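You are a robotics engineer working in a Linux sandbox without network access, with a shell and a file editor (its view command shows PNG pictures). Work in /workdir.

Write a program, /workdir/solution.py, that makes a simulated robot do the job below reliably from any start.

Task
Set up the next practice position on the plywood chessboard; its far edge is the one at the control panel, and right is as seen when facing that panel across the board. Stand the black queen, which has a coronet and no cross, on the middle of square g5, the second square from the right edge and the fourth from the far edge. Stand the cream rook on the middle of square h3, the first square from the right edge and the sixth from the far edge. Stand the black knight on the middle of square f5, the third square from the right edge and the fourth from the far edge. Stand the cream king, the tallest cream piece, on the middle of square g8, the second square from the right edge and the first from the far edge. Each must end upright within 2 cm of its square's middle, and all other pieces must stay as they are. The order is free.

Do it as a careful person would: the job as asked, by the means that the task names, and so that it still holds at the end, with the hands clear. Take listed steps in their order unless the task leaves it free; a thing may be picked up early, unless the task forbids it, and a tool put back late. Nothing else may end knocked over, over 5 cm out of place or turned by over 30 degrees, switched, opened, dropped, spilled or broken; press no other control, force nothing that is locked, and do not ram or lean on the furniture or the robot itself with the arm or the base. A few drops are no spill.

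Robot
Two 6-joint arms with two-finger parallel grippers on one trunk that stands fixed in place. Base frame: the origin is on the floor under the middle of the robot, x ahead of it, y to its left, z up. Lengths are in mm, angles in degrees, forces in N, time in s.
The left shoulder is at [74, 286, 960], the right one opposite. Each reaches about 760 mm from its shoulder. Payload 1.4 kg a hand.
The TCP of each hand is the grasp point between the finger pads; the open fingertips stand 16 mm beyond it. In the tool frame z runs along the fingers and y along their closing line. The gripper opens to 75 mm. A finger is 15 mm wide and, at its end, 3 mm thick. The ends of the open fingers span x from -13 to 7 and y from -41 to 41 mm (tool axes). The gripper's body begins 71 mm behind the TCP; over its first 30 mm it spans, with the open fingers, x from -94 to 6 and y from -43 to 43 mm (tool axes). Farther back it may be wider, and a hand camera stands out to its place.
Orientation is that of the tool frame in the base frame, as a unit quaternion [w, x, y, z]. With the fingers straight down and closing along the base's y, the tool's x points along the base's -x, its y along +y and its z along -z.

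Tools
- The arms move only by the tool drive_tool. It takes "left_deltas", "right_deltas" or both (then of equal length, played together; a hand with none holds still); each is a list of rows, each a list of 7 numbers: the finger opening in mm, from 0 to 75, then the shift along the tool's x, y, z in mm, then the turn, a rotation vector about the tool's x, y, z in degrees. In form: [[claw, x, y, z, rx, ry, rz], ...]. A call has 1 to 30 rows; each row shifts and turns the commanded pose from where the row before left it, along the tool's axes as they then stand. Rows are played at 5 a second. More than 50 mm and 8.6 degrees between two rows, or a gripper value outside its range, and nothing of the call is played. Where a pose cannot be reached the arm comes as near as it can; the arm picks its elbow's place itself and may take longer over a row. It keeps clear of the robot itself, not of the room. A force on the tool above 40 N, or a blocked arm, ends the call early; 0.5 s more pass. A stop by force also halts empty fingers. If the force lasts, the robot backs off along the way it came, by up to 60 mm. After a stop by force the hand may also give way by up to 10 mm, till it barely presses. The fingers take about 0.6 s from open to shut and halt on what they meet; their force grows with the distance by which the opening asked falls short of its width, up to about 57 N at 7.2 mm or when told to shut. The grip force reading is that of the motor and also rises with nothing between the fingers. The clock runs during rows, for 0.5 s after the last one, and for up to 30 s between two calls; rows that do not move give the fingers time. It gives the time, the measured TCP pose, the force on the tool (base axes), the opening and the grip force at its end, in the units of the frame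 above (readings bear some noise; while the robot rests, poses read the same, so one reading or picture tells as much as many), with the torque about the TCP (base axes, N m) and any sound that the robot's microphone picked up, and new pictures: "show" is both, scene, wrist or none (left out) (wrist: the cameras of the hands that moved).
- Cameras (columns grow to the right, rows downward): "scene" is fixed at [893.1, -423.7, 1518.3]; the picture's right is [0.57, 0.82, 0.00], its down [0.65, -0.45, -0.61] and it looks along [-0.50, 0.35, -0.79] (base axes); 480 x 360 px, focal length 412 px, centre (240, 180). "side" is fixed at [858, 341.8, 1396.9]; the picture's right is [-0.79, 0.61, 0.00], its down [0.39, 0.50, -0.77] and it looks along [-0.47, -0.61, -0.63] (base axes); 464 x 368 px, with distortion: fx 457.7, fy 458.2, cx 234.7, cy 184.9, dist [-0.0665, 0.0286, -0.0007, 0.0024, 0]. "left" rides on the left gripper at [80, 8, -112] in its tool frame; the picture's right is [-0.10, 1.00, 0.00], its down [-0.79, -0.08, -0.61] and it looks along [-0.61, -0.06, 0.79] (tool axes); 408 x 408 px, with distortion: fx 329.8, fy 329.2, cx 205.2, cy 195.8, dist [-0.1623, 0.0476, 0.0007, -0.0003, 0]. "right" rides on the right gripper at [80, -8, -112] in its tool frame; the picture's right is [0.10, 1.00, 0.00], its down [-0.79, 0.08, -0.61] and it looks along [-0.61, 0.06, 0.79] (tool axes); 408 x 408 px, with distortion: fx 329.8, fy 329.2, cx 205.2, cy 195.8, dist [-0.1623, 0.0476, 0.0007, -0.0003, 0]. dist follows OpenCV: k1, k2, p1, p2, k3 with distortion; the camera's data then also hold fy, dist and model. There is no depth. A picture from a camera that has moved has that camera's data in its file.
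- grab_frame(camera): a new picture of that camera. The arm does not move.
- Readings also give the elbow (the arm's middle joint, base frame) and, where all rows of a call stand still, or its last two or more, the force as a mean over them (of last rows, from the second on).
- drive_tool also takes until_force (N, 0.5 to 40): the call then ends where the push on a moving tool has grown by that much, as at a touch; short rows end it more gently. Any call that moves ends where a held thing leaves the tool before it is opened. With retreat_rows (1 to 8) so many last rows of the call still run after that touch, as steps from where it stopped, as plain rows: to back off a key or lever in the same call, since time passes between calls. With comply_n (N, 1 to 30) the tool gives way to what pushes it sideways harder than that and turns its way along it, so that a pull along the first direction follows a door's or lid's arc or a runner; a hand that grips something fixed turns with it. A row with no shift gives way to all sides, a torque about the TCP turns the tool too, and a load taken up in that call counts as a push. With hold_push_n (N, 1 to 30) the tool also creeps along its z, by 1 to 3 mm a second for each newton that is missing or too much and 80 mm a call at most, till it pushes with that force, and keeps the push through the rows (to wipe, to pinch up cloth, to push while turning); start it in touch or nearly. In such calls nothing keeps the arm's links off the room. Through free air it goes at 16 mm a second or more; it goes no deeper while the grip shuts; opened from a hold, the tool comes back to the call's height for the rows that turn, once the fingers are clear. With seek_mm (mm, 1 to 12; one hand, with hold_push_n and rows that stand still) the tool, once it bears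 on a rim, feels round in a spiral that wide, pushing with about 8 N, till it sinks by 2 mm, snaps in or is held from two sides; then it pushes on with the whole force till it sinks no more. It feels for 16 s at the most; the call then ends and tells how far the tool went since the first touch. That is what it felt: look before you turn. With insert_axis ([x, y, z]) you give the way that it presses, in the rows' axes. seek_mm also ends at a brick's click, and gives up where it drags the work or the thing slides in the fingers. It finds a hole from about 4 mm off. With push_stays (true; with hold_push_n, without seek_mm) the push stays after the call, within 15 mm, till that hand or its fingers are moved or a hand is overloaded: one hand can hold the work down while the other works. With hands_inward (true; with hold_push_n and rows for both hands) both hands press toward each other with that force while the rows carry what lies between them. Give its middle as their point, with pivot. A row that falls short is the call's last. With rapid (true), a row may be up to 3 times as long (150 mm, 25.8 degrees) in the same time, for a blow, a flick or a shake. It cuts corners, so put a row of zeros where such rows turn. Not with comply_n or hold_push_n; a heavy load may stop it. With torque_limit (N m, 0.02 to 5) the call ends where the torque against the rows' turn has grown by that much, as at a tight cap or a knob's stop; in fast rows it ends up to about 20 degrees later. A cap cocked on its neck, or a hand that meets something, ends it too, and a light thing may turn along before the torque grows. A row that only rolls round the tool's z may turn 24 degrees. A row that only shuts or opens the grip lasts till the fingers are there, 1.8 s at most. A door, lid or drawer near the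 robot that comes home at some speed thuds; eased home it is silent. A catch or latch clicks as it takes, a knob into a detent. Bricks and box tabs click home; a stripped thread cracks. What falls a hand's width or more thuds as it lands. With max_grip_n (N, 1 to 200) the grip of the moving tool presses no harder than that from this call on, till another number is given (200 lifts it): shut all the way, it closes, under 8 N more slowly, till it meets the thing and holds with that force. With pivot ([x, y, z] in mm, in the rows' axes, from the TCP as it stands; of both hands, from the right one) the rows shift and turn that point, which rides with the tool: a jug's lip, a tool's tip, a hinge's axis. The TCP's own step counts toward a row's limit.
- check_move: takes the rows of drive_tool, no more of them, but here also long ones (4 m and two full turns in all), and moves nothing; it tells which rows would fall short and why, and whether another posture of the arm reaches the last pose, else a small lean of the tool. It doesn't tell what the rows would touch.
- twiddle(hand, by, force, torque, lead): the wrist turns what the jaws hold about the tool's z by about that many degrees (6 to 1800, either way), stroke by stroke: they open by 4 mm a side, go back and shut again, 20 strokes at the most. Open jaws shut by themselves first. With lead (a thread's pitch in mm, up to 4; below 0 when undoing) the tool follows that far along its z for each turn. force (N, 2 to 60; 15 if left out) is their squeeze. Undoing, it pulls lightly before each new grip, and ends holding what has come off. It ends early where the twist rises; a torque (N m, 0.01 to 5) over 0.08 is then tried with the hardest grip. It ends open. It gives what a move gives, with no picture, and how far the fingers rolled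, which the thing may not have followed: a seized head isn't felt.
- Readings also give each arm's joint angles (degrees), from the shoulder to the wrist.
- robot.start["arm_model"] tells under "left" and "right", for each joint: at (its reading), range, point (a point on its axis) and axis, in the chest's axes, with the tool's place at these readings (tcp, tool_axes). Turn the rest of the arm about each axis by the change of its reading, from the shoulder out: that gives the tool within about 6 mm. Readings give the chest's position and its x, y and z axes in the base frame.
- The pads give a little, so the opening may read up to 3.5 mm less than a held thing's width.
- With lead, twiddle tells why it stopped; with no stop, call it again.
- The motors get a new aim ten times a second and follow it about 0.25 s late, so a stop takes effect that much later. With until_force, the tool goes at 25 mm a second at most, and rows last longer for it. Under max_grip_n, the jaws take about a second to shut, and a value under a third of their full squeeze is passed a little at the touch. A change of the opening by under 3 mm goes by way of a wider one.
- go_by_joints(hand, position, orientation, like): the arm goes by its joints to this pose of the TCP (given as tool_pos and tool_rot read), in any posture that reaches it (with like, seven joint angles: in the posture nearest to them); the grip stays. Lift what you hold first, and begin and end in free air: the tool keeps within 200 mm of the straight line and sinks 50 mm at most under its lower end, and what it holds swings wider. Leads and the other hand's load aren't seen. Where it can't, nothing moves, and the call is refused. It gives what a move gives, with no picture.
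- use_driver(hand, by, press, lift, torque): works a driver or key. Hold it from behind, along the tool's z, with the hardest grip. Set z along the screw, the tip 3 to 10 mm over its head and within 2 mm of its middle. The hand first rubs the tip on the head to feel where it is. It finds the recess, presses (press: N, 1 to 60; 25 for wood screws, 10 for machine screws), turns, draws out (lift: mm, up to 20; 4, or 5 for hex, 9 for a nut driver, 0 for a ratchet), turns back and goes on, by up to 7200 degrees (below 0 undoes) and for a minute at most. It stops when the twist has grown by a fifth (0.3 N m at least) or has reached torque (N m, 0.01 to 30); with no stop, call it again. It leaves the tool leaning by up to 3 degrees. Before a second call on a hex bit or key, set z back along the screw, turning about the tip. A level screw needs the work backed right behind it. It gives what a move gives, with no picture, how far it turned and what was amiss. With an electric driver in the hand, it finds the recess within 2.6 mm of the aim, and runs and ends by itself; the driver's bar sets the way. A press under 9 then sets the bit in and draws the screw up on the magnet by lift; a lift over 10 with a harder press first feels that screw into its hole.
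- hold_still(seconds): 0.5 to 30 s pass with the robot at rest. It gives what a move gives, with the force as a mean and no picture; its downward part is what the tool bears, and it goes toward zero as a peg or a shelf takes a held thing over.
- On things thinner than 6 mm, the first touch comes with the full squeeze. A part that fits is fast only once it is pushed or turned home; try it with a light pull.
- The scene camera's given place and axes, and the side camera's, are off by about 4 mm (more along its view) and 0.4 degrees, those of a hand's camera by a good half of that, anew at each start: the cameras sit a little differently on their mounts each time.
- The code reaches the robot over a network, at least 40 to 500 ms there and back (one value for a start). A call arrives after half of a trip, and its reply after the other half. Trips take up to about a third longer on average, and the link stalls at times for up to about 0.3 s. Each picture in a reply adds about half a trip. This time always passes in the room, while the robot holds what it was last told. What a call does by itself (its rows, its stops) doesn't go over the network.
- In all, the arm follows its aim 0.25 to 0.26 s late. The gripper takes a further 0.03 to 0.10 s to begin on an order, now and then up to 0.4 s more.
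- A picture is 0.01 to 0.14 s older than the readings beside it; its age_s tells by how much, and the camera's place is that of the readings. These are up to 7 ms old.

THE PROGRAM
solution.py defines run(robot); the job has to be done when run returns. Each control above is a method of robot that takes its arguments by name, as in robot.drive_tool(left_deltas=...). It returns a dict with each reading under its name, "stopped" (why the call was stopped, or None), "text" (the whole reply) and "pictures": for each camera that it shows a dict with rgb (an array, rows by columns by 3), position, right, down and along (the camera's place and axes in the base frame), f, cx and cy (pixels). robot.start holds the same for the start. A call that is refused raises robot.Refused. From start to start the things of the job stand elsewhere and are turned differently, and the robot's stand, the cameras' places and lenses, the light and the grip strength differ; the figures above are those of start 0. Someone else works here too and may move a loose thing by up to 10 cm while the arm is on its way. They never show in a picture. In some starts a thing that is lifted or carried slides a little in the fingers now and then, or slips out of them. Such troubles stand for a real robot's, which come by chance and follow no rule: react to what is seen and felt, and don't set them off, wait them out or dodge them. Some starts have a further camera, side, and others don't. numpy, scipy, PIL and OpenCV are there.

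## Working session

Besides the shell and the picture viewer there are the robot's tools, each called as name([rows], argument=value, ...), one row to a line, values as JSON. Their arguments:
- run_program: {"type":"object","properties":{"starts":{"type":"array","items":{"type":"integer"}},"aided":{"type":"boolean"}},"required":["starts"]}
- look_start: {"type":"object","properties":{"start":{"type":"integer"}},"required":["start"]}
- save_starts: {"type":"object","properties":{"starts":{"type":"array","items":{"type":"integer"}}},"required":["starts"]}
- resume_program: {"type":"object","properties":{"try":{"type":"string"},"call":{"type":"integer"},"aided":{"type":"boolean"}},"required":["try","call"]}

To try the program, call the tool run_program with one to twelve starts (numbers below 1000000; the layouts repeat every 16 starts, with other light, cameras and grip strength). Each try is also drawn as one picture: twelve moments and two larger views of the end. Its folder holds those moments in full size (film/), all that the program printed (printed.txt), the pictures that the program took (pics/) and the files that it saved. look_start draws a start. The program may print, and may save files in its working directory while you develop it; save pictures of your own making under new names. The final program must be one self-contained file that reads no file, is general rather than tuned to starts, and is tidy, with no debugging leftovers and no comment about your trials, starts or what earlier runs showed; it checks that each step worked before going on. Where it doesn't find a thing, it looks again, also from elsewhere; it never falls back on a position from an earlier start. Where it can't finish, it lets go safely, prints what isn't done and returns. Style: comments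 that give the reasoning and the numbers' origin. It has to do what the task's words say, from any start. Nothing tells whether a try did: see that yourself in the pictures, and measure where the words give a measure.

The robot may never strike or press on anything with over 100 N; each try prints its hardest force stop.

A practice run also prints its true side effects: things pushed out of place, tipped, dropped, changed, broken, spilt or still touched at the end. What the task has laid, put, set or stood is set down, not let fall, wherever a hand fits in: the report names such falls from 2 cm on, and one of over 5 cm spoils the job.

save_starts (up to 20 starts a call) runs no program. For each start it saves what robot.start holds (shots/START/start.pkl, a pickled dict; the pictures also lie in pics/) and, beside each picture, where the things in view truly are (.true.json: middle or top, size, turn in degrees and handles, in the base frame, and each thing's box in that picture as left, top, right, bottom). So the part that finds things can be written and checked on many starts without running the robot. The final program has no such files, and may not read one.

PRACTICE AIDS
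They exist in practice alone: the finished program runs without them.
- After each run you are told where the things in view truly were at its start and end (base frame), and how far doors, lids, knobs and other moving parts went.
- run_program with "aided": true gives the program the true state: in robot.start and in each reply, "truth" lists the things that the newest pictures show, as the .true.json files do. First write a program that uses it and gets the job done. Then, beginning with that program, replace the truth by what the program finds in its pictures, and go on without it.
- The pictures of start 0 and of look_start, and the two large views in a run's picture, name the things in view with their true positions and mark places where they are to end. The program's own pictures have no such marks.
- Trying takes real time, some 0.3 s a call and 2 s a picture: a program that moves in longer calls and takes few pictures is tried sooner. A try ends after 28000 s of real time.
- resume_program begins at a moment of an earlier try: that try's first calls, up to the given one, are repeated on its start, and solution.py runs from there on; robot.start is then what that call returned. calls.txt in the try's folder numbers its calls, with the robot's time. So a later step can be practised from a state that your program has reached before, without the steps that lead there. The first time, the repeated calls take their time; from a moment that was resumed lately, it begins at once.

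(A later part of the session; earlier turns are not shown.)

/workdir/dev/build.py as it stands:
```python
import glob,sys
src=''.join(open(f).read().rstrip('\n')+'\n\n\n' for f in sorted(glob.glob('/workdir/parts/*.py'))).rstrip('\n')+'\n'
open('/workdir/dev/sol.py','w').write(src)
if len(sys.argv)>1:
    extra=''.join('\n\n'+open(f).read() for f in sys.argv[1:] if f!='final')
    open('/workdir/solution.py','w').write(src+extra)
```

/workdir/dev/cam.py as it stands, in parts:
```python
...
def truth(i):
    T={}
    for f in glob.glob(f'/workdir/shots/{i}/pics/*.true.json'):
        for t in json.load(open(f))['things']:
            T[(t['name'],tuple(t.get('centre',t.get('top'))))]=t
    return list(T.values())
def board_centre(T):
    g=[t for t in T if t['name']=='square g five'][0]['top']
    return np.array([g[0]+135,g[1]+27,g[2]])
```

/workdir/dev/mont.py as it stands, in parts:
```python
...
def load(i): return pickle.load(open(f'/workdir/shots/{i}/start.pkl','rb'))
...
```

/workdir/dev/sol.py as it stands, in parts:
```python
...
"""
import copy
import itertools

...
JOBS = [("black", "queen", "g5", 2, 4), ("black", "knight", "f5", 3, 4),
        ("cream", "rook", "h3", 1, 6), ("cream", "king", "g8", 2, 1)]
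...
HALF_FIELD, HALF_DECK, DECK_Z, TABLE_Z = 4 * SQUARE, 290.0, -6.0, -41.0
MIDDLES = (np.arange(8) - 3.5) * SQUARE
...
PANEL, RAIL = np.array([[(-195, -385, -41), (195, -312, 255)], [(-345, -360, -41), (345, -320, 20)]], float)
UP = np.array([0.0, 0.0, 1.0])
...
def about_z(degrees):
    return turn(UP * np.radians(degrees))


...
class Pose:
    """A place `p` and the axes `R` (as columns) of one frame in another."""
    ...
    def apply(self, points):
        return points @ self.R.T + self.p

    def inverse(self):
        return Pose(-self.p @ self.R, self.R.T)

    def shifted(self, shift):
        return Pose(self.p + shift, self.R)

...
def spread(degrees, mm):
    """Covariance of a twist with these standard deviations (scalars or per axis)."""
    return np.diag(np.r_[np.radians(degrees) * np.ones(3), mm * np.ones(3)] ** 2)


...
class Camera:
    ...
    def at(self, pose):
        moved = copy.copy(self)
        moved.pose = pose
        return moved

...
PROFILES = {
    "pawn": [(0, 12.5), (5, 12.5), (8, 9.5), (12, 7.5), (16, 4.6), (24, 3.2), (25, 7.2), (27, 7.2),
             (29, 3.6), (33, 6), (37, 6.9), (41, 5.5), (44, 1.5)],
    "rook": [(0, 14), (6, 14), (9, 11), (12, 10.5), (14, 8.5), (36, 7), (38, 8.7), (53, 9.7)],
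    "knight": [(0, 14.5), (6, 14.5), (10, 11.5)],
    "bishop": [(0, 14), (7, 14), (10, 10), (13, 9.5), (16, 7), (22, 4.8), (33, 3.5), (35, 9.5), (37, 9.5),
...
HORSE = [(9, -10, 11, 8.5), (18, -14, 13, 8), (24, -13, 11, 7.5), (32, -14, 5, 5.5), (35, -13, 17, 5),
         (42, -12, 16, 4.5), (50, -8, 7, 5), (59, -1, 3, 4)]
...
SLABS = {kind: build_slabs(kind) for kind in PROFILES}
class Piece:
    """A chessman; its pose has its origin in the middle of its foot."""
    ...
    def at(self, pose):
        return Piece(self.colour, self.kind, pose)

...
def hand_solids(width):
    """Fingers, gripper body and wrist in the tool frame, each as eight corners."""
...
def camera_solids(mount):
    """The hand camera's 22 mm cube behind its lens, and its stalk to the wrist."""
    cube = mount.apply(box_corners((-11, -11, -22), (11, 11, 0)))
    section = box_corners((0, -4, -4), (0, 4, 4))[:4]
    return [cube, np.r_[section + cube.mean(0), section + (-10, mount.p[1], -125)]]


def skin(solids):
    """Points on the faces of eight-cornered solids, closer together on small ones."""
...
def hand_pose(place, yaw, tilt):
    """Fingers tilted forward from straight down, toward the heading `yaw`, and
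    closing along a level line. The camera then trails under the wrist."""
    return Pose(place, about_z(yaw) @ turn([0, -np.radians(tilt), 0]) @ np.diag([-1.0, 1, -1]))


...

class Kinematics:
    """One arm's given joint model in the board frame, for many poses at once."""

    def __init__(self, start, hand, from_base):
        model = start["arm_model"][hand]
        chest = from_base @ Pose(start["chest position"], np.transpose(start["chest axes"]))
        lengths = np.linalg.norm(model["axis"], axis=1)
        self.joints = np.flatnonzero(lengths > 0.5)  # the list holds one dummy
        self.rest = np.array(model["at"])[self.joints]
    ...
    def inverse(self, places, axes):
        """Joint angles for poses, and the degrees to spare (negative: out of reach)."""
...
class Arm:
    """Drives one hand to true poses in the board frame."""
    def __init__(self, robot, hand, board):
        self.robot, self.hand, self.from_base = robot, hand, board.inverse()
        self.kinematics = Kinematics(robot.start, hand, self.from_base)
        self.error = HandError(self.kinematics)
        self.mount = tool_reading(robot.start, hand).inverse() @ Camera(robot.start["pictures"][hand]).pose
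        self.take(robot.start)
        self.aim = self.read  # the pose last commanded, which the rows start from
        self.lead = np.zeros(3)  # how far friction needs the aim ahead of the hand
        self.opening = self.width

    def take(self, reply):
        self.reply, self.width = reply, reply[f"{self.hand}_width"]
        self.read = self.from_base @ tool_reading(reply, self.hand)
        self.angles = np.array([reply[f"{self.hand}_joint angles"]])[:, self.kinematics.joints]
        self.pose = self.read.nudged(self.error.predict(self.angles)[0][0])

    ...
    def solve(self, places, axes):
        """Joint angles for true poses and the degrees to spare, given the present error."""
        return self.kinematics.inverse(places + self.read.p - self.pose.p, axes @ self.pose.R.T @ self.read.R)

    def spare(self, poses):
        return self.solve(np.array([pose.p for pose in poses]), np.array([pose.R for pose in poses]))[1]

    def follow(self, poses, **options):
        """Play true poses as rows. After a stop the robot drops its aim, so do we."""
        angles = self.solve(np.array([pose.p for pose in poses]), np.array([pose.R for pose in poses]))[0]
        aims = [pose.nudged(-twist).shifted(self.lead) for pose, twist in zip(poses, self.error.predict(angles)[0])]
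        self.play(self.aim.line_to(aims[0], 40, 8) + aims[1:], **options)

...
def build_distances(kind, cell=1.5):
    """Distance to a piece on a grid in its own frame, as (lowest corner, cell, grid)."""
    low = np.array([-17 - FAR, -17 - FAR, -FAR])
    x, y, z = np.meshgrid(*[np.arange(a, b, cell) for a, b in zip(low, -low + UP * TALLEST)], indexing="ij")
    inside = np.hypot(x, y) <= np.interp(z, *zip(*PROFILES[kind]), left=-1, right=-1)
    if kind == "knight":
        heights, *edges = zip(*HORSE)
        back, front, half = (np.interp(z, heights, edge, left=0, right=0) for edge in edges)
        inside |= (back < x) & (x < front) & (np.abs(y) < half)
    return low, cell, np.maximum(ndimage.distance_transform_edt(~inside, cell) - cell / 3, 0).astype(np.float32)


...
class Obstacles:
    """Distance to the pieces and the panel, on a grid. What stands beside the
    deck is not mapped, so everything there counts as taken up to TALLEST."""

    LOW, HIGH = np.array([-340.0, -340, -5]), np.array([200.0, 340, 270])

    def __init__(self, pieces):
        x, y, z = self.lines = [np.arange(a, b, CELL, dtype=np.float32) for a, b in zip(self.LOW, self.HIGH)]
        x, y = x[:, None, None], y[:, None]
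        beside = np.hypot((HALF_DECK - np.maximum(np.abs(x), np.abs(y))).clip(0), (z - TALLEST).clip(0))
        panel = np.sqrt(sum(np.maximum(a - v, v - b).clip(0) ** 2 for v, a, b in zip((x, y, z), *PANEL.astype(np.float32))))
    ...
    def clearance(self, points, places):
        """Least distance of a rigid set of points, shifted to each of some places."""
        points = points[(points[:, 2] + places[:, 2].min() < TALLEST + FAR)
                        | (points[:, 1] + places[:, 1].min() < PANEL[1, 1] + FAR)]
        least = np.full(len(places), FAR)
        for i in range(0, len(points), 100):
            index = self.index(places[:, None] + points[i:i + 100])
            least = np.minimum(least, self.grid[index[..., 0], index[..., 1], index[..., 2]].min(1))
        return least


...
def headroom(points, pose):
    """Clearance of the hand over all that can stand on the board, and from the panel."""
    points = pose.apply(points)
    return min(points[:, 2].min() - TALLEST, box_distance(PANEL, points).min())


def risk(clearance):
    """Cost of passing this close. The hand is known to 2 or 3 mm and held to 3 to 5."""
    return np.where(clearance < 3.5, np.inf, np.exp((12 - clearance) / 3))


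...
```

```bash
cd /workdir; cat > parts/40_plan.py <<'E'
# ---------------------------------------------------------------- planning

TALLEST = 86.0  # the king
BESIDE = 80.0  # a drink can on the table reaches 79 mm above the board
FAR = 30.0  # clearances beyond this are all alike
CELL = 2.5


def build_distances(kind, cell=1.5):
    """Distance to a piece on a grid in its own frame, as (lowest corner, cell, grid)."""
    low = np.array([-17 - FAR, -17 - FAR, -FAR])
    x, y, z = np.meshgrid(*[np.arange(a, b, cell) for a, b in zip(low, -low + UP * TALLEST)], indexing="ij")
    inside = np.hypot(x, y) <= np.interp(z, *zip(*PROFILES[kind]), left=-1, right=-1)
    if kind == "knight":
        heights, *edges = zip(*HORSE)
        back, front, half = (np.interp(z, heights, edge, left=0, right=0) for edge in edges)
        inside |= (back < x) & (x < front) & (np.abs(y) < half)
    return low, cell, np.maximum(ndimage.distance_transform_edt(~inside, cell) - cell / 3, 0).astype(np.float32)


DISTANCES = {kind: build_distances(kind) for kind in PROFILES}


def piece_distance(piece, points):
    low, cell, grid = DISTANCES[piece.kind]
    index = (piece.pose.inverse().apply(points) - low) / cell
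    return ndimage.map_coordinates(grid, np.moveaxis(index, -1, 0), order=1, cval=FAR)


def panel_distance(x, y, z):
    return np.sqrt(sum(np.maximum(a - v, v - b).clip(0) ** 2 for v, a, b in zip((x, y, z), *PANEL.tolist())))


class Obstacles:
    """Distance to the pieces and the panel, on a grid. What stands beside the
    deck is not mapped, so all the space there counts as taken up to BESIDE."""

    LOW, HIGH = np.array([-470.0, -470, -5]), np.array([300.0, 420, 320])

    def __init__(self, pieces):
        lines = [np.arange(a, b, CELL, dtype=np.float32) for a, b in zip(self.LOW, self.HIGH)]
        x, y, z = np.meshgrid(*lines, indexing="ij", sparse=True)
        beside = np.hypot((HALF_DECK - np.maximum(np.abs(x), np.abs(y))).clip(0), (z - BESIDE).clip(0))
        self.grid = np.minimum(beside, panel_distance(x, y, z)).clip(0, FAR)
        for piece in pieces:
            points = piece.points().reshape(-1, 3)
            low, high = (np.rint((end - self.LOW) / CELL).astype(int).clip(0)
                         for end in (points.min(0) - FAR, points.max(0) + FAR))
            window = tuple(map(slice, low, high))
            cells = np.stack(np.meshgrid(*[line[w] for line, w in zip(lines, window)], indexing="ij"), -1)
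            self.grid[window] = np.minimum(self.grid[window], piece_distance(piece, cells))

    def clearance(self, points, places):
        """Least distance of a rigid set of points, shifted to each of some places."""
        reach = points + places.min(0)
        points = points[(reach[:, 2] < TALLEST + FAR) | (reach[:, 1] < PANEL[1, 1] + FAR)]
        strides = np.array(self.grid.strides) // self.grid.itemsize
        # Cells are counted from the first place, so that its own rounding does not add.
        cells = np.unique(np.rint((points + places[0] - self.LOW) / CELL).astype(int) @ strides)
        shifts = np.rint((places - places[0]) / CELL).astype(int) @ strides
        return self.grid.take(shifts[:, None] + cells, mode="clip").min(1, initial=FAR)


def headroom(points, pose):
    """Clearance of the hand over all that can stand on the board, and from the panel."""
    points = pose.apply(points)
    return min(points[:, 2].min() - TALLEST, panel_distance(*points.T).min())


def risk(clearance):
    """Cost of passing this close. The hand is known to 2 or 3 mm and held to 3 to 5."""
    return np.where(clearance < 3.5, np.inf, np.exp((12 - clearance) / 3))


# Heights at which the pads close, each with a cost. The lower grip is the surer;
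# the higher keeps the trailing camera farther from the other pieces.
GRIP_HEIGHTS = {"queen": [(52, 0), (60, 0.5)], "king": [(55, 0), (63, 0.5)],
                "rook": [(43, 0), (48, 0.5)], "knight": [(40, 0), (46, 0.5)]}
FINGER_GAP = 10.0  # between a pad and the piece while the fingers pass it
YAWS = np.arange(-70.0, 91, 10)
LIFTS = np.arange(15.0, 106, 15)


class Stand:
    """A way for the open hand to stand round a piece, and its way in from above."""

    def __init__(self, place, yaw, tilt, opening):
        self.yaw, self.tilt, self.opening = yaw, tilt, opening
        self.pose = hand_pose(place, yaw, tilt)
        self.cost, self.hover, self.clearance = np.inf, None, 0.0


def grasp_at(piece, yaw, tilt, height):
    """The hand centred on, and wide enough for, all that the fingers reach down to."""
    points, closing = piece.points().reshape(-1, 3), about_z(yaw)[:, 1]
    across = (points[points[:, 2] > height - 20] - piece.pose.p) @ closing
    place = piece.pose.p + UP * height + closing * (across.max() + across.min()) / 2
    return Stand(place, yaw, tilt, round(np.ptp(across) + 2 * FINGER_GAP))


def rate_stands(arm, stands, obstacles):
    """Those of some stands that can be reached on a straight way from above
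    everything. Far out the arm cannot rise straight up, so the way may slant back."""
    reachable = [stand for stand, spare in zip(stands, arm.spare([s.pose for s in stands])) if spare > 0]
    ways = []
    for stand in reachable:
        points = arm.skin(stand.opening) @ stand.pose.R.T
        lowest = stand.pose.p[2] + points[:, 2].min()
        for slant in (0.0, 0.35, 0.8):
            way = (UP - slant * about_z(stand.yaw)[:, 0]) * (TALLEST + 22 - lowest)
            places = stand.pose.p + np.linspace(0, 1, 16)[:, None] * way
            clearance = min(obstacles.clearance(points, places).min(), lowest - 4)
            if np.isfinite(risk(clearance)):
                ways.append((risk(clearance) + 0.2 * slant, stand, stand.pose.shifted(way), clearance))
    for (cost, stand, hover, clearance), spare in zip(ways, arm.spare([way[2] for way in ways])):
        if spare > 0 and cost < stand.cost:
            stand.cost, stand.hover, stand.clearance = cost, hover, clearance
    return [stand for stand in reachable if stand.hover]


def grasp_flaws(arm, grasp, piece, others):
    """Cost of others hiding the piece's foot from the hand camera, and of
    missing a knight's flat cheeks."""
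    eye = (grasp.pose @ arm.mount).p
    axis = piece.pose.p + np.linspace(2, 30, 5)[:, None] * UP
    rays = eye + (axis[:, None] - eye) * np.linspace(0, 1, 30)[:, None]
    hidden = np.min([piece_distance(other, rays).min(1) for other in others] + [[FAR] * 5], 0) < 6
    askew = piece.pose.R[:, 0] @ grasp.pose.R[:, 1] if piece.kind == "knight" else 0.0
    return 1.5 * hidden.mean() + 4 * askew ** 2


def plan_carry(arm, piece, obstacles, grasp, stands):
    """The cheapest way to carry a held piece to one of some stands: (cost, poses, stand).

    A shortest path over heading, lift and place. Height costs, since a piece that
    comes loose just over the board stays standing; so it goes round others if it can."""
    held = (grasp.pose.inverse() @ piece.pose).apply(SLABS[piece.kind].reshape(-1, 3))
    points = np.r_[arm.skin(grasp.opening - 2 * FINGER_GAP), held]
    start, step, height = grasp.pose.p, 3 * CELL, grasp.pose.p[2]
    span = np.sort([start, stands[0].pose.p], 0) + [[-80], [80]]
    lines = [start[k] + step * np.arange(*np.rint((span[:, k] - start[k]) / step)) for k in range(2)]
    spots = np.stack(np.meshgrid(height + LIFTS, *lines, indexing="ij"), -1)[..., [1, 2, 0]]
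    shape = (len(YAWS), *spots.shape[:3])

    def carrying(place, yaw):
        """Each 10 mm of lift takes about a degree more of tilt to stay within reach."""
        return hand_pose(place, yaw, grasp.tilt + (place[2] - height - LIFTS[0]) / 10)

    # Reach changes smoothly, so it is solved for every fourth place and spread.
    coarse = spots[:, ::4, ::4]
    cost = np.full(shape, np.inf)
    for k, yaw in enumerate(YAWS):
        axes = np.array([carrying(level[0, 0], yaw).R for level in spots])
        spare = arm.solve(coarse.reshape(-1, 3), axes.repeat(coarse[0].size // 3, 0))[1].reshape(coarse.shape[:3])
        for level, lift in enumerate(LIFTS):
            ok = ndimage.map_coordinates(spare[level], np.indices(shape[2:]) / 4, order=1, mode="nearest") > -2
            if ok.any():
                clearance = obstacles.clearance(points @ axes[level].T, spots[level][ok])
                # Past the field's edge a loose piece would land on the step.
                off_edge = np.abs(spots[level][ok][:, :2]).max(1) > HALF_FIELD - 8
                cost[k, level][ok] = 1 + min((lift / 25) ** 2, lift / 10) + off_edge + risk(clearance - 2)
    number = np.arange(cost.size).reshape(shape)
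    edges = []
    for move, length in (((1, 0, 0, 0), 8), ((0, 1, 0, 0), 15), ((0, 0, 1, 0), step), ((0, 0, 0, 1), step),
                         ((0, 0, 1, 1), 1.41 * step), ((0, 0, 1, -1), 1.41 * step)):
        a, b = (number[tuple(slice(max(0, sign * m), n + min(0, sign * m)) for m, n in zip(move, shape))].ravel()
                for sign in (1, -1))
        weight = (cost.flat[a] + cost.flat[b]) * length / 300  # 150 mm of free way cost 1
        edges.append(np.c_[a, b, weight][np.isfinite(weight)])
    a, b, weight = np.concatenate(edges).T

    def node(stand):
        i, j = (np.abs(lines[k] - stand.pose.p[k]).argmin() for k in range(2))
        return number[np.abs(YAWS - stand.yaw).argmin(), 0, i, j]

    graph = sparse.csr_matrix((weight, (a.astype(int), b.astype(int))), (cost.size,) * 2)
    totals, before = dijkstra(graph, False, node(grasp), return_predecessors=True)
    stand = min(stands, key=lambda s: totals[node(s)] + s.cost)
    nodes = [node(stand)]
    while before[nodes[-1]] >= 0:
        nodes.append(before[nodes[-1]])
    k, *cell = np.unravel_index(nodes[::-1], shape)
    track = np.c_[spots[tuple(cell)], YAWS[k]]
    track[-1, :2] = stand.pose.p[:2]
    track[1:-1] = (track[:-2] + 2 * track[1:-1] + track[2:]) / 4
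    return totals[node(stand)] + stand.cost, [carrying(row[:3], row[3]) for row in track], stand


Plan = collections.namedtuple("Plan", "cost piece goal grasp path stand")


def plan_move(arm, piece, others, goal):
    """Choose the grasp, the path and the set-down for one piece; the cost is
    infinite if there is no way. The piece stays upright only if the hand keeps
    its tilt, so one tilt has to reach both ends. Farther out takes more tilt."""
    obstacles = Obstacles(others)
    near = [other for other in others if np.linalg.norm(other.pose.p - piece.pose.p) < 150]
    options = []
    for height, extra in GRIP_HEIGHTS[piece.kind]:
        found = []
        for tilt in range(12, 67, 3):
            grasps = rate_stands(arm, [grasp_at(piece, yaw, tilt, height) for yaw in YAWS], obstacles)
            if not grasps:
                continue
            for grasp in grasps:
                grasp.cost += grasp_flaws(arm, grasp, piece, near) + extra + tilt / 10
            grasp = min(grasps, key=lambda stand: stand.cost)
            stands = rate_stands(arm, [Stand(goal + UP * height, yaw, tilt, grasp.opening) for yaw in YAWS], obstacles)
            if stands:
                found.append((grasp.cost + min(stand.cost for stand in stands), grasp, stands))
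            if len(found) == 5:
                break
        options += found
    best = Plan(np.inf, piece, goal, None, None, None)
    for least, grasp, stands in sorted(options, key=lambda option: option[0])[:4]:
        if least + 4 < best.cost:  # a plain carry costs up to about 4
            cost, path, stand = plan_carry(arm, piece, obstacles, grasp, stands)
            if grasp.cost + cost < best.cost:
                best = Plan(grasp.cost + cost, piece, goal, grasp, path, stand)
    return best
E
python3 - <<'E'
p='parts/30_hand.py'; s=open(p).read()
s=s.replace('''        self.opening = self.width

''','''        self.opening = self.width
        self.skin = functools.cache(lambda opening: skin(hand_solids(opening) + camera_solids(self.mount)))

''',1)
s=s.replace('''        return self.solve(np.array([pose.p for pose in poses]), np.array([pose.R for pose in poses]))[1]
''','''        return self.solve(*stacked(poses))[1] if poses else np.zeros(0)
''')
s=s.replace('''self.solve(np.array([pose.p for pose in poses]), np.array([pose.R for pose in poses]))[0]''','self.solve(*stacked(poses))[0]')
s=s.replace('''class Kinematics:''','''def stacked(poses):
    return np.array([pose.p for pose in poses]), np.array([pose.R for pose in poses])


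class Kinematics:''')
open(p,'w').write(s)
p='parts/10_head.py'; s=open(p).read()
s=s.replace("import copy\n","import collections\nimport copy\nimport functools\n")
open(p,'w').write(s)
E
cat > dev/t11.py <<'E'
import sys,time,pickle; sys.path.insert(0,'/workdir/dev')
import sol,cam
from t4 import *
sol.note=lambda *a,**k:None
class R: pass
base=[Piece(p.colour,p.kind,p.pose) for p in pickle.load(open('v/views.pkl','rb'))[1][3]]
def layout(i):
    st=pickle.load(open(f'shots/{i}/start.pkl','rb')); T=cam.truth(i); o=cam.board_centre(T); r=R(); r.start=st
    ps=[p for p in base if not any((p.colour,p.kind)==j[:2] for j in JOBS)]; tg={}
    for colour,kind,name,a,b in JOBS:
        t=[t for t in T if t['name']==('white ' if colour=='cream' else 'black ')+kind][0]
        tg[kind]=(Piece(colour,kind,Pose(np.r_[t['centre'][:2]-o[:2],0],about_z(t['yaw']))),np.array([MIDDLES[a-1],MIDDLES[b-1],0]))
    return Arm(r,'right',Pose(o)),ps,tg
def show(pl,t0):
    p=pl.piece
    if not pl.grasp: print('  ',p,'NO WAY','t %.1f'%(time.time()-t0)); return
    g=pl.grasp; print('  ',p,p.pose.p[:2].round(),'cost %.1f'%pl.cost,'tilt',g.tilt,'h',g.pose.p[2],'yaw',g.yaw,'->',pl.stand.yaw,'open',g.opening,'clear %.0f %.0f'%(g.clearance,pl.stand.clearance),'n',len(pl.path),'lift %.0f'%(max(q.p[2] for q in pl.path)-g.pose.p[2]),'t %.1f'%(time.time()-t0),flush=True)
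if __name__=='__main__':
  for i in map(int,sys.argv[1:]):
    arm,ps,tg=layout(i); print(i)
    for order in (['queen','knight','rook','king'],['knight','queen']):
        cur={k:v[0] for k,v in tg.items()}
        for k in order:
            t0=time.time(); pl=plan_move(arm,cur[k],ps+[v for kk,v in cur.items() if kk!=k],tg[k][1]); show(pl,t0)
            cur[k]=cur[k].at(Pose(tg[k][1],about_z(pl.stand.yaw-pl.grasp.yaw)@cur[k].pose.R if pl.grasp else None))
E
export OMP_NUM_THREADS=1; python3 dev/build.py; (python3 dev/t11.py 0 1 2 3 > v/o1.txt &  python3 dev/t11.py 4 5 6 9 > v/o2.txt; wait); cat v/o1.txt v/o2.txt
```

```text
0
   black queen [-51. -45.] cost 6.3 tilt 51 h 52.0 yaw 0.0 -> -40.0 open 41 clear 30 19 n 16 lift 15 t 4.0
   black knight [-112.   78.] cost 14.0 tilt 45 h 46.0 yaw 20.0 -> 0.0 open 53 clear 20 11 n 51 lift 15 t 4.0
   cream rook [-165. -201.] cost 6.7 tilt 30 h 43.0 yaw -60.0 -> 60.0 open 39 clear 22 22 n 51 lift 15 t 5.5
   cream king NO WAY t 4.6
   black knight [-112.   78.] cost 11.2 tilt 54 h 46.0 yaw -10.0 -> -30.0 open 47 clear 20 14 n 29 lift 15 t 1.8
   black queen NO WAY t 3.8
1
   black queen [-24.  -9.] cost 7.6 tilt 60 h 52.0 yaw 10.0 -> 40.0 open 41 clear 21 16 n 19 lift 15 t 2.6
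   black knight [-126.   95.] cost 10.2 tilt 42 h 46.0 yaw 30.0 -> 10.0 open 43 clear 21 13 n 46 lift 15 t 3.9
   cream rook [-200. -158.] cost 5.9 tilt 27 h 43.0 yaw -70.0 -> 0.0 open 39 clear 22 15 n 40 lift 15 t 3.0
   cream king NO WAY t 4.1
   black knight [-126.   95.] cost 8.0 tilt 45 h 40.0 yaw 20.0 -> 20.0 open 41 clear 15 19 n 34 lift 15 t 2.4
   black queen [-24.  -9.] cost 9.0 tilt 60 h 52.0 yaw 0.0 -> 30.0 open 41 clear 15 15 n 25 lift 15 t 3.5
2
   black queen [-30. -22.] cost 6.8 tilt 54 h 52.0 yaw 0.0 -> -40.0 open 41 clear 30 18 n 19 lift 15 t 2.7
   black knight [-127.  107.] cost 12.7 tilt 39 h 40.0 yaw 30.0 -> 0.0 open 53 clear 19 13 n 51 lift 15 t 3.3
   cream rook [-190. -180.] cost 5.3 tilt 21 h 43.0 yaw -70.0 -> 20.0 open 39 clear 22 20 n 45 lift 15 t 2.3
   cream king [ -30. -168.] cost 8.6 tilt 51 h 55.0 yaw 0.0 -> -40.0 open 42 clear 15 18 n 25 lift 15 t 2.6
   black knight [-127.  107.] cost 11.2 tilt 39 h 40.0 yaw 30.0 -> 10.0 open 53 clear 19 14 n 36 lift 15 t 2.3
   black queen NO WAY t 3.7
3
   black queen [-50. -58.] cost 6.4 tilt 51 h 52.0 yaw 0.0 -> -40.0 open 41 clear 30 19 n 16 lift 15 t 3.9
   black knight [-112.   85.] cost 13.8 tilt 48 h 46.0 yaw 50.0 -> 10.0 open 35 clear 26 7 n 44 lift 15 t 3.2
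   cream rook [-162. -195.] cost 6.2 tilt 27 h 43.0 yaw -50.0 -> 50.0 open 39 clear 22 22 n 48 lift 15 t 2.3
   cream king NO WAY t 3.1
   black knight [-112.   85.] cost 8.4 tilt 48 h 40.0 yaw 50.0 -> -20.0 open 38 clear 20 14 n 36 lift 15 t 2.6
   black queen NO WAY t 3.6
4
   black queen [-55. -57.] cost 5.8 tilt 45 h 52.0 yaw 10.0 -> 50.0 open 41 clear 30 19 n 16 lift 15 t 2.9
   black knight NO WAY t 4.7
   cream rook [-181. -201.] cost 5.7 tilt 24 h 43.0 yaw -70.0 -> 0.0 open 39 clear 22 22 n 46 lift 15 t 4.8
   cream king [ -29. -193.] cost 8.5 tilt 51 h 55.0 yaw 10.0 -> -40.0 open 42 clear 17 18 n 23 lift 15 t 3.2
   black knight [-128.  115.] cost 9.3 tilt 45 h 40.0 yaw 60.0 -> -20.0 open 40 clear 20 11 n 36 lift 15 t 2.2
   black queen [-55. -57.] cost 7.7 tilt 51 h 60.0 yaw -20.0 -> -40.0 open 41 clear 14 18 n 17 lift 15 t 3.1
5
   black queen [-18. -59.] cost 7.3 tilt 57 h 52.0 yaw 10.0 -> 40.0 open 41 clear 29 17 n 20 lift 15 t 2.9
   black knight [-133.   94.] cost 10.1 tilt 42 h 46.0 yaw 50.0 -> 10.0 open 44 clear 25 13 n 43 lift 15 t 3.7
   cream rook [-183. -200.] cost 6.3 tilt 27 h 43.0 yaw -70.0 -> 50.0 open 39 clear 22 22 n 50 lift 15 t 2.9
   cream king [ -30. -160.] cost 8.6 tilt 51 h 55.0 yaw 10.0 -> -40.0 open 42 clear 18 18 n 27 lift 15 t 3.4
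   black knight [-133.   94.] cost 7.5 tilt 45 h 40.0 yaw 60.0 -> 20.0 open 42 clear 20 19 n 30 lift 15 t 2.7
   black queen [-18. -59.] cost 8.1 tilt 57 h 60.0 yaw 10.0 -> -40.0 open 41 clear 22 20 n 23 lift 15 t 4.4
6
   black queen [-21. -11.] cost 7.2 tilt 57 h 52.0 yaw 0.0 -> 40.0 open 41 clear 28 17 n 20 lift 15 t 2.2
   black knight [-130.   73.] cost 8.5 tilt 39 h 46.0 yaw 60.0 -> 10.0 open 39 clear 25 15 n 41 lift 15 t 2.2
   cream rook [-172. -199.] cost 5.2 tilt 21 h 43.0 yaw -40.0 -> 10.0 open 39 clear 22 21 n 43 lift 15 t 2.8
   cream king [ -29. -193.] cost 8.5 tilt 51 h 55.0 yaw 10.0 -> -40.0 open 42 clear 17 18 n 23 lift 15 t 2.8
   black knight [-130.   73.] cost 6.8 tilt 39 h 40.0 yaw 60.0 -> 20.0 open 41 clear 19 19 n 29 lift 15 t 1.9
   black queen [-21. -11.] cost 8.2 tilt 57 h 52.0 yaw 30.0 -> 30.0 open 41 clear 19 15 n 23 lift 15 t 3.1
9
   black queen [-26. -19.] cost 7.1 tilt 57 h 52.0 yaw 20.0 -> 40.0 open 41 clear 29 17 n 18 lift 15 t 2.7
   black knight [-136.   97.] cost 10.4 tilt 42 h 46.0 yaw 30.0 -> 0.0 open 45 clear 18 14 n 48 lift 15 t 2.8
   cream rook [-159. -202.] cost 6.3 tilt 27 h 43.0 yaw -50.0 -> 30.0 open 39 clear 22 18 n 47 lift 15 t 2.4
   cream king [ -29. -193.] cost 8.5 tilt 51 h 55.0 yaw 10.0 -> -40.0 open 42 clear 17 18 n 23 lift 15 t 2.4
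   black knight [-136.   97.] cost 8.3 tilt 42 h 40.0 yaw 30.0 -> 20.0 open 46 clear 18 17 n 33 lift 15 t 1.9
   black queen [-26. -19.] cost 8.7 tilt 60 h 60.0 yaw 30.0 -> 40.0 open 41 clear 17 19 n 24 lift 15 t 1.8
```

```bash
cd /workdir; python3 - <<'E'
p='parts/40_plan.py'; s=open(p).read()
s=s.replace('''    reachable = [stand for stand, spare in zip(stands, arm.spare([s.pose for s in stands])) if spare > 0]
''','''    spare = np.minimum(*(arm.spare([stand.pose.shifted(UP * lift) for stand in stands]) for lift in (0, LIFTS[0])))
    reachable = [stand for stand, degrees in zip(stands, spare) if degrees > 0]
''')
s=s.replace('''    span = np.sort([start, stands[0].pose.p], 0) + [[-80], [80]]
    lines = [start[k] + step * np.arange(*np.rint((span[:, k] - start[k]) / step)) for k in range(2)]
''','''    span = 4 * np.rint((np.sort([start, stands[0].pose.p], 0) + [[-80], [80]] - start) / (4 * step))
    lines = [start[k] + step * np.arange(span[0, k], span[1, k] + 1) for k in range(2)]
''')
s=s.replace('''    for least, grasp, stands in sorted(options, key=lambda option: option[0])[:4]:''','''    for least, grasp, stands in sorted(options, key=lambda option: option[0]):''')
s=s.replace('''        if least + 4 < best.cost:  # a plain carry costs up to about 4''','''        if least + 5 < best.cost:  # not worth searching for a gain smaller than a long carry's cost''')
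open(p,'w').write(s)
E
export OMP_NUM_THREADS=1; python3 dev/build.py; (python3 dev/t11.py 0 1 2 3 7 8 10 > v/o1.txt &  python3 dev/t11.py 4 11 12 13 14 15 > v/o2.txt; wait); cat v/o1.txt v/o2.txt | cut -c1-130
```

```text
0
   black queen [-51. -45.] cost 6.2 tilt 48 h 52.0 yaw 0.0 -> 60.0 open 41 clear 30 22 n 18 lift 15 t 2.3
   black knight [-112.   78.] cost 12.9 tilt 42 h 46.0 yaw 20.0 -> 0.0 open 53 clear 22 14 n 51 lift 15 t 2.5
   cream rook [-165. -201.] cost 6.8 tilt 30 h 43.0 yaw -60.0 -> 50.0 open 39 clear 22 17 n 50 lift 15 t 4.8
   cream king [ -30. -187.] cost 8.2 tilt 48 h 55.0 yaw 20.0 -> -40.0 open 42 clear 17 20 n 26 lift 15 t 2.4
   black knight [-112.   78.] cost 11.5 tilt 54 h 46.0 yaw -10.0 -> -30.0 open 47 clear 20 14 n 40 lift 15 t 2.0
   black queen NO WAY t 8.9
1
   black queen [-24.  -9.] cost 7.3 tilt 57 h 52.0 yaw 0.0 -> 40.0 open 41 clear 29 17 n 20 lift 15 t 1.7
   black knight [-126.   95.] cost 10.0 tilt 42 h 46.0 yaw 30.0 -> 0.0 open 43 clear 21 14 n 47 lift 15 t 2.6
   cream rook [-200. -158.] cost 6.0 tilt 27 h 43.0 yaw -70.0 -> 20.0 open 39 clear 22 15 n 42 lift 15 t 3.6
   cream king [ -29. -193.] cost 8.2 tilt 48 h 55.0 yaw 10.0 -> -40.0 open 42 clear 19 20 n 23 lift 15 t 2.8
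   black knight [-126.   95.] cost 8.0 tilt 45 h 40.0 yaw 20.0 -> 20.0 open 41 clear 15 19 n 34 lift 15 t 2.5
   black queen [-24.  -9.] cost 8.5 tilt 57 h 52.0 yaw 0.0 -> 30.0 open 41 clear 17 15 n 25 lift 15 t 2.5
2
   black queen [-30. -22.] cost 6.6 tilt 51 h 52.0 yaw 0.0 -> -40.0 open 41 clear 30 19 n 19 lift 15 t 2.6
   black knight [-127.  107.] cost 12.7 tilt 39 h 40.0 yaw 30.0 -> 0.0 open 53 clear 19 13 n 51 lift 15 t 3.5
   cream rook [-190. -180.] cost 5.2 tilt 21 h 43.0 yaw -70.0 -> 0.0 open 39 clear 22 22 n 43 lift 15 t 3.5
   cream king [ -30. -168.] cost 8.1 tilt 48 h 55.0 yaw 0.0 -> -40.0 open 42 clear 18 20 n 25 lift 15 t 2.5
   black knight [-127.  107.] cost 11.2 tilt 39 h 40.0 yaw 30.0 -> 10.0 open 53 clear 19 14 n 36 lift 15 t 2.5
   black queen [-30. -22.] cost 8.0 tilt 54 h 60.0 yaw 30.0 -> 40.0 open 41 clear 19 20 n 23 lift 15 t 2.5
3
   black queen [-50. -58.] cost 5.8 tilt 45 h 52.0 yaw 10.0 -> 50.0 open 41 clear 30 19 n 16 lift 15 t 2.3
   black knight [-112.   85.] cost 10.3 tilt 42 h 46.0 yaw 30.0 -> 0.0 open 44 clear 25 13 n 49 lift 15 t 2.5
   cream rook [-162. -195.] cost 6.2 tilt 27 h 43.0 yaw -50.0 -> 50.0 open 39 clear 22 22 n 48 lift 15 t 3.7
   cream king [ -29. -193.] cost 8.5 tilt 48 h 55.0 yaw 10.0 -> -40.0 open 42 clear 19 20 n 23 lift 15 t 2.8
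   black knight [-112.   85.] cost 8.4 tilt 48 h 40.0 yaw 50.0 -> -20.0 open 38 clear 20 14 n 36 lift 15 t 2.3
   black queen [-50. -58.] cost 7.5 tilt 48 h 60.0 yaw -10.0 -> 40.0 open 41 clear 15 18 n 19 lift 15 t 2.4
7
   black queen [-42. -58.] cost 5.9 tilt 45 h 52.0 yaw 0.0 -> -40.0 open 41 clear 30 20 n 17 lift 15 t 2.4
   black knight [-141.   66.] cost 9.1 tilt 39 h 46.0 yaw 70.0 -> 0.0 open 43 clear 19 17 n 41 lift 15 t 3.1
   cream rook [-183. -175.] cost 5.1 tilt 21 h 43.0 yaw -60.0 -> 10.0 open 39 clear 22 21 n 42 lift 15 t 3.3
   cream king [ -29. -193.] cost 8.5 tilt 48 h 55.0 yaw 10.0 -> -40.0 open 42 clear 19 20 n 23 lift 15 t 2.8
   black knight [-141.   66.] cost 7.9 tilt 39 h 40.0 yaw 70.0 -> 0.0 open 45 clear 15 16 n 30 lift 15 t 2.7
   black queen [-42. -58.] cost 6.8 tilt 45 h 52.0 yaw 0.0 -> -40.0 open 41 clear 14 16 n 20 lift 15 t 2.3
8
   black queen [-22. -10.] cost 7.0 tilt 54 h 52.0 yaw 0.0 -> -40.0 open 41 clear 30 18 n 20 lift 15 t 2.7
   black knight [-126.  111.] cost 9.9 tilt 39 h 46.0 yaw 50.0 -> 10.0 open 47 clear 25 16 n 46 lift 15 t 2.9
   cream rook [-187. -177.] cost 5.2 tilt 21 h 43.0 yaw -70.0 -> 10.0 open 39 clear 22 21 n 43 lift 15 t 3.2
   cream king [ -24. -188.] cost 8.4 tilt 51 h 55.0 yaw -20.0 -> -40.0 open 42 clear 15 18 n 21 lift 15 t 2.7
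   black knight [-126.  111.] cost 7.8 tilt 42 h 40.0 yaw 60.0 -> 40.0 open 45 clear 19 17 n 30 lift 15 t 2.4
   black queen [-22. -10.] cost 8.4 tilt 57 h 52.0 yaw -10.0 -> -40.0 open 41 clear 14 17 n 25 lift 15 t 2.5
10
   black queen [-19.  -6.] cost 7.0 tilt 54 h 52.0 yaw 0.0 -> -40.0 open 41 clear 29 18 n 20 lift 15 t 2.1
   black knight [-118.   76.] cost 11.1 tilt 39 h 40.0 yaw 50.0 -> 0.0 open 52 clear 19 14 n 47 lift 15 t 2.2
   cream rook [-172. -188.] cost 5.4 tilt 24 h 43.0 yaw -50.0 -> 0.0 open 39 clear 22 22 n 42 lift 15 t 5.2
   cream king [ -29. -193.] cost 8.5 tilt 48 h 55.0 yaw 10.0 -> -40.0 open 42 clear 19 20 n 23 lift 15 t 2.6
   black knight [-118.   76.] cost 9.7 tilt 39 h 40.0 yaw 50.0 -> 20.0 open 52 clear 19 14 n 32 lift 15 t 2.0
   black queen [-19.  -6.] cost 8.6 tilt 57 h 52.0 yaw -10.0 -> -40.0 open 41 clear 14 17 n 26 lift 15 t 2.0
4
   black queen [-55. -57.] cost 5.5 tilt 42 h 52.0 yaw 0.0 -> -40.0 open 41 clear 30 20 n 16 lift 15 t 2.2
   black knight [-128.  115.] cost 9.1 tilt 39 h 46.0 yaw 50.0 -> 0.0 open 42 clear 23 17 n 47 lift 15 t 2.5
   cream rook [-181. -201.] cost 5.6 tilt 24 h 43.0 yaw -70.0 -> -10.0 open 39 clear 22 22 n 45 lift 15 t 4.7
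   cream king [ -29. -193.] cost 8.2 tilt 48 h 55.0 yaw 10.0 -> -40.0 open 42 clear 19 20 n 23 lift 15 t 2.2
   black knight [-128.  115.] cost 9.3 tilt 45 h 40.0 yaw 60.0 -> -20.0 open 40 clear 20 11 n 36 lift 15 t 1.8
   black queen [-55. -57.] cost 7.3 tilt 45 h 60.0 yaw -10.0 -> -40.0 open 41 clear 13 19 n 18 lift 15 t 1.5
11
   black queen [-22. -26.] cost 6.6 tilt 51 h 52.0 yaw 10.0 -> 60.0 open 41 clear 30 22 n 21 lift 15 t 1.7
   black knight [-127.   85.] cost 9.2 tilt 39 h 46.0 yaw 20.0 -> 0.0 open 40 clear 15 17 n 46 lift 15 t 3.5
   cream rook [-163. -202.] cost 5.6 tilt 24 h 43.0 yaw -40.0 -> 10.0 open 39 clear 22 21 n 44 lift 15 t 5.3
   cream king [ -29. -193.] cost 8.2 tilt 48 h 55.0 yaw 10.0 -> -40.0 open 42 clear 19 20 n 23 lift 15 t 2.7
   black knight [-127.   85.] cost 7.4 tilt 39 h 40.0 yaw 20.0 -> 20.0 open 42 clear 15 19 n 30 lift 15 t 3.1
   black queen [-22. -26.] cost 7.7 tilt 54 h 52.0 yaw 20.0 -> 30.0 open 41 clear 19 15 n 21 lift 15 t 2.5
12
   black queen [-37. -15.] cost 6.2 tilt 48 h 52.0 yaw 10.0 -> 30.0 open 41 clear 27 16 n 16 lift 15 t 1.5
   black knight [-133.   98.] cost 11.6 tilt 39 h 40.0 yaw 60.0 -> 0.0 open 53 clear 19 14 n 46 lift 15 t 2.1
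   cream rook [-189. -184.] cost 5.2 tilt 21 h 43.0 yaw -70.0 -> 0.0 open 39 clear 22 22 n 43 lift 15 t 3.5
   cream king [ -29. -193.] cost 8.5 tilt 48 h 55.0 yaw 10.0 -> -40.0 open 42 clear 19 20 n 23 lift 15 t 2.9
   black knight [-133.   98.] cost 10.1 tilt 45 h 40.0 yaw 70.0 -> 40.0 open 52 clear 20 14 n 29 lift 15 t 2.5
   black queen [-37. -15.] cost 8.5 tilt 48 h 52.0 yaw 20.0 -> 50.0 open 41 clear 21 18 n 24 lift 15 t 2.5
13
   black queen [-34. -58.] cost 6.3 tilt 48 h 52.0 yaw 0.0 -> -40.0 open 41 clear 30 19 n 18 lift 15 t 2.5
   black knight [-135.   72.] cost 8.2 tilt 36 h 40.0 yaw 30.0 -> 10.0 open 37 clear 15 14 n 44 lift 15 t 2.4
   cream rook [-186. -157.] cost 5.0 tilt 21 h 43.0 yaw -60.0 -> 10.0 open 39 clear 22 21 n 40 lift 15 t 2.8
   cream king [ -29. -193.] cost 8.2 tilt 48 h 55.0 yaw 10.0 -> -40.0 open 42 clear 19 20 n 23 lift 15 t 2.6
   black knight [-135.   72.] cost 6.5 tilt 36 h 40.0 yaw 30.0 -> 10.0 open 37 clear 15 19 n 30 lift 15 t 2.1
   black queen [-34. -58.] cost 6.9 tilt 48 h 52.0 yaw 0.0 -> 30.0 open 41 clear 17 16 n 20 lift 15 t 2.3
14
   black queen [-39. -26.] cost 6.2 tilt 48 h 52.0 yaw 0.0 -> -40.0 open 41 clear 30 19 n 18 lift 15 t 2.2
   black knight [-122.   98.] cost 9.5 tilt 39 h 46.0 yaw 20.0 -> 0.0 open 43 clear 18 17 n 48 lift 15 t 4.0
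   cream rook [-181. -158.] cost 4.6 tilt 21 h 43.0 yaw -10.0 -> 10.0 open 39 clear 22 21 n 35 lift 15 t 3.0
   cream king [ -29. -193.] cost 8.5 tilt 48 h 55.0 yaw 10.0 -> -40.0 open 42 clear 19 20 n 23 lift 15 t 2.6
   black knight [-122.   98.] cost 7.9 tilt 39 h 40.0 yaw 20.0 -> 10.0 open 44 clear 17 19 n 35 lift 15 t 3.3
   black queen [-39. -26.] cost 8.1 tilt 51 h 60.0 yaw 30.0 -> 40.0 open 41 clear 15 17 n 21 lift 15 t 2.2
15
   black queen [-25. -29.] cost 6.6 tilt 51 h 52.0 yaw 0.0 -> -40.0 open 41 clear 30 19 n 20 lift 15 t 2.3
   black knight [-116.   77.] cost 8.9 tilt 39 h 40.0 yaw 20.0 -> 10.0 open 37 clear 19 12 n 47 lift 15 t 4.1
   cream rook [-168. -201.] cost 5.6 tilt 24 h 43.0 yaw -50.0 -> 0.0 open 39 clear 22 22 n 44 lift 15 t 5.0
   cream king [ -28. -171.] cost 8.1 tilt 48 h 55.0 yaw 0.0 -> -40.0 open 42 clear 19 20 n 25 lift 15 t 2.4
   black knight [-116.   77.] cost 7.0 tilt 39 h 40.0 yaw 20.0 -> 10.0 open 37 clear 19 19 n 36 lift 15 t 3.2
   black queen [-25. -29.] cost 7.6 tilt 51 h 52.0 yaw 20.0 -> 30.0 open 41 clear 19 13 n 21 lift 15 t 2.5
```

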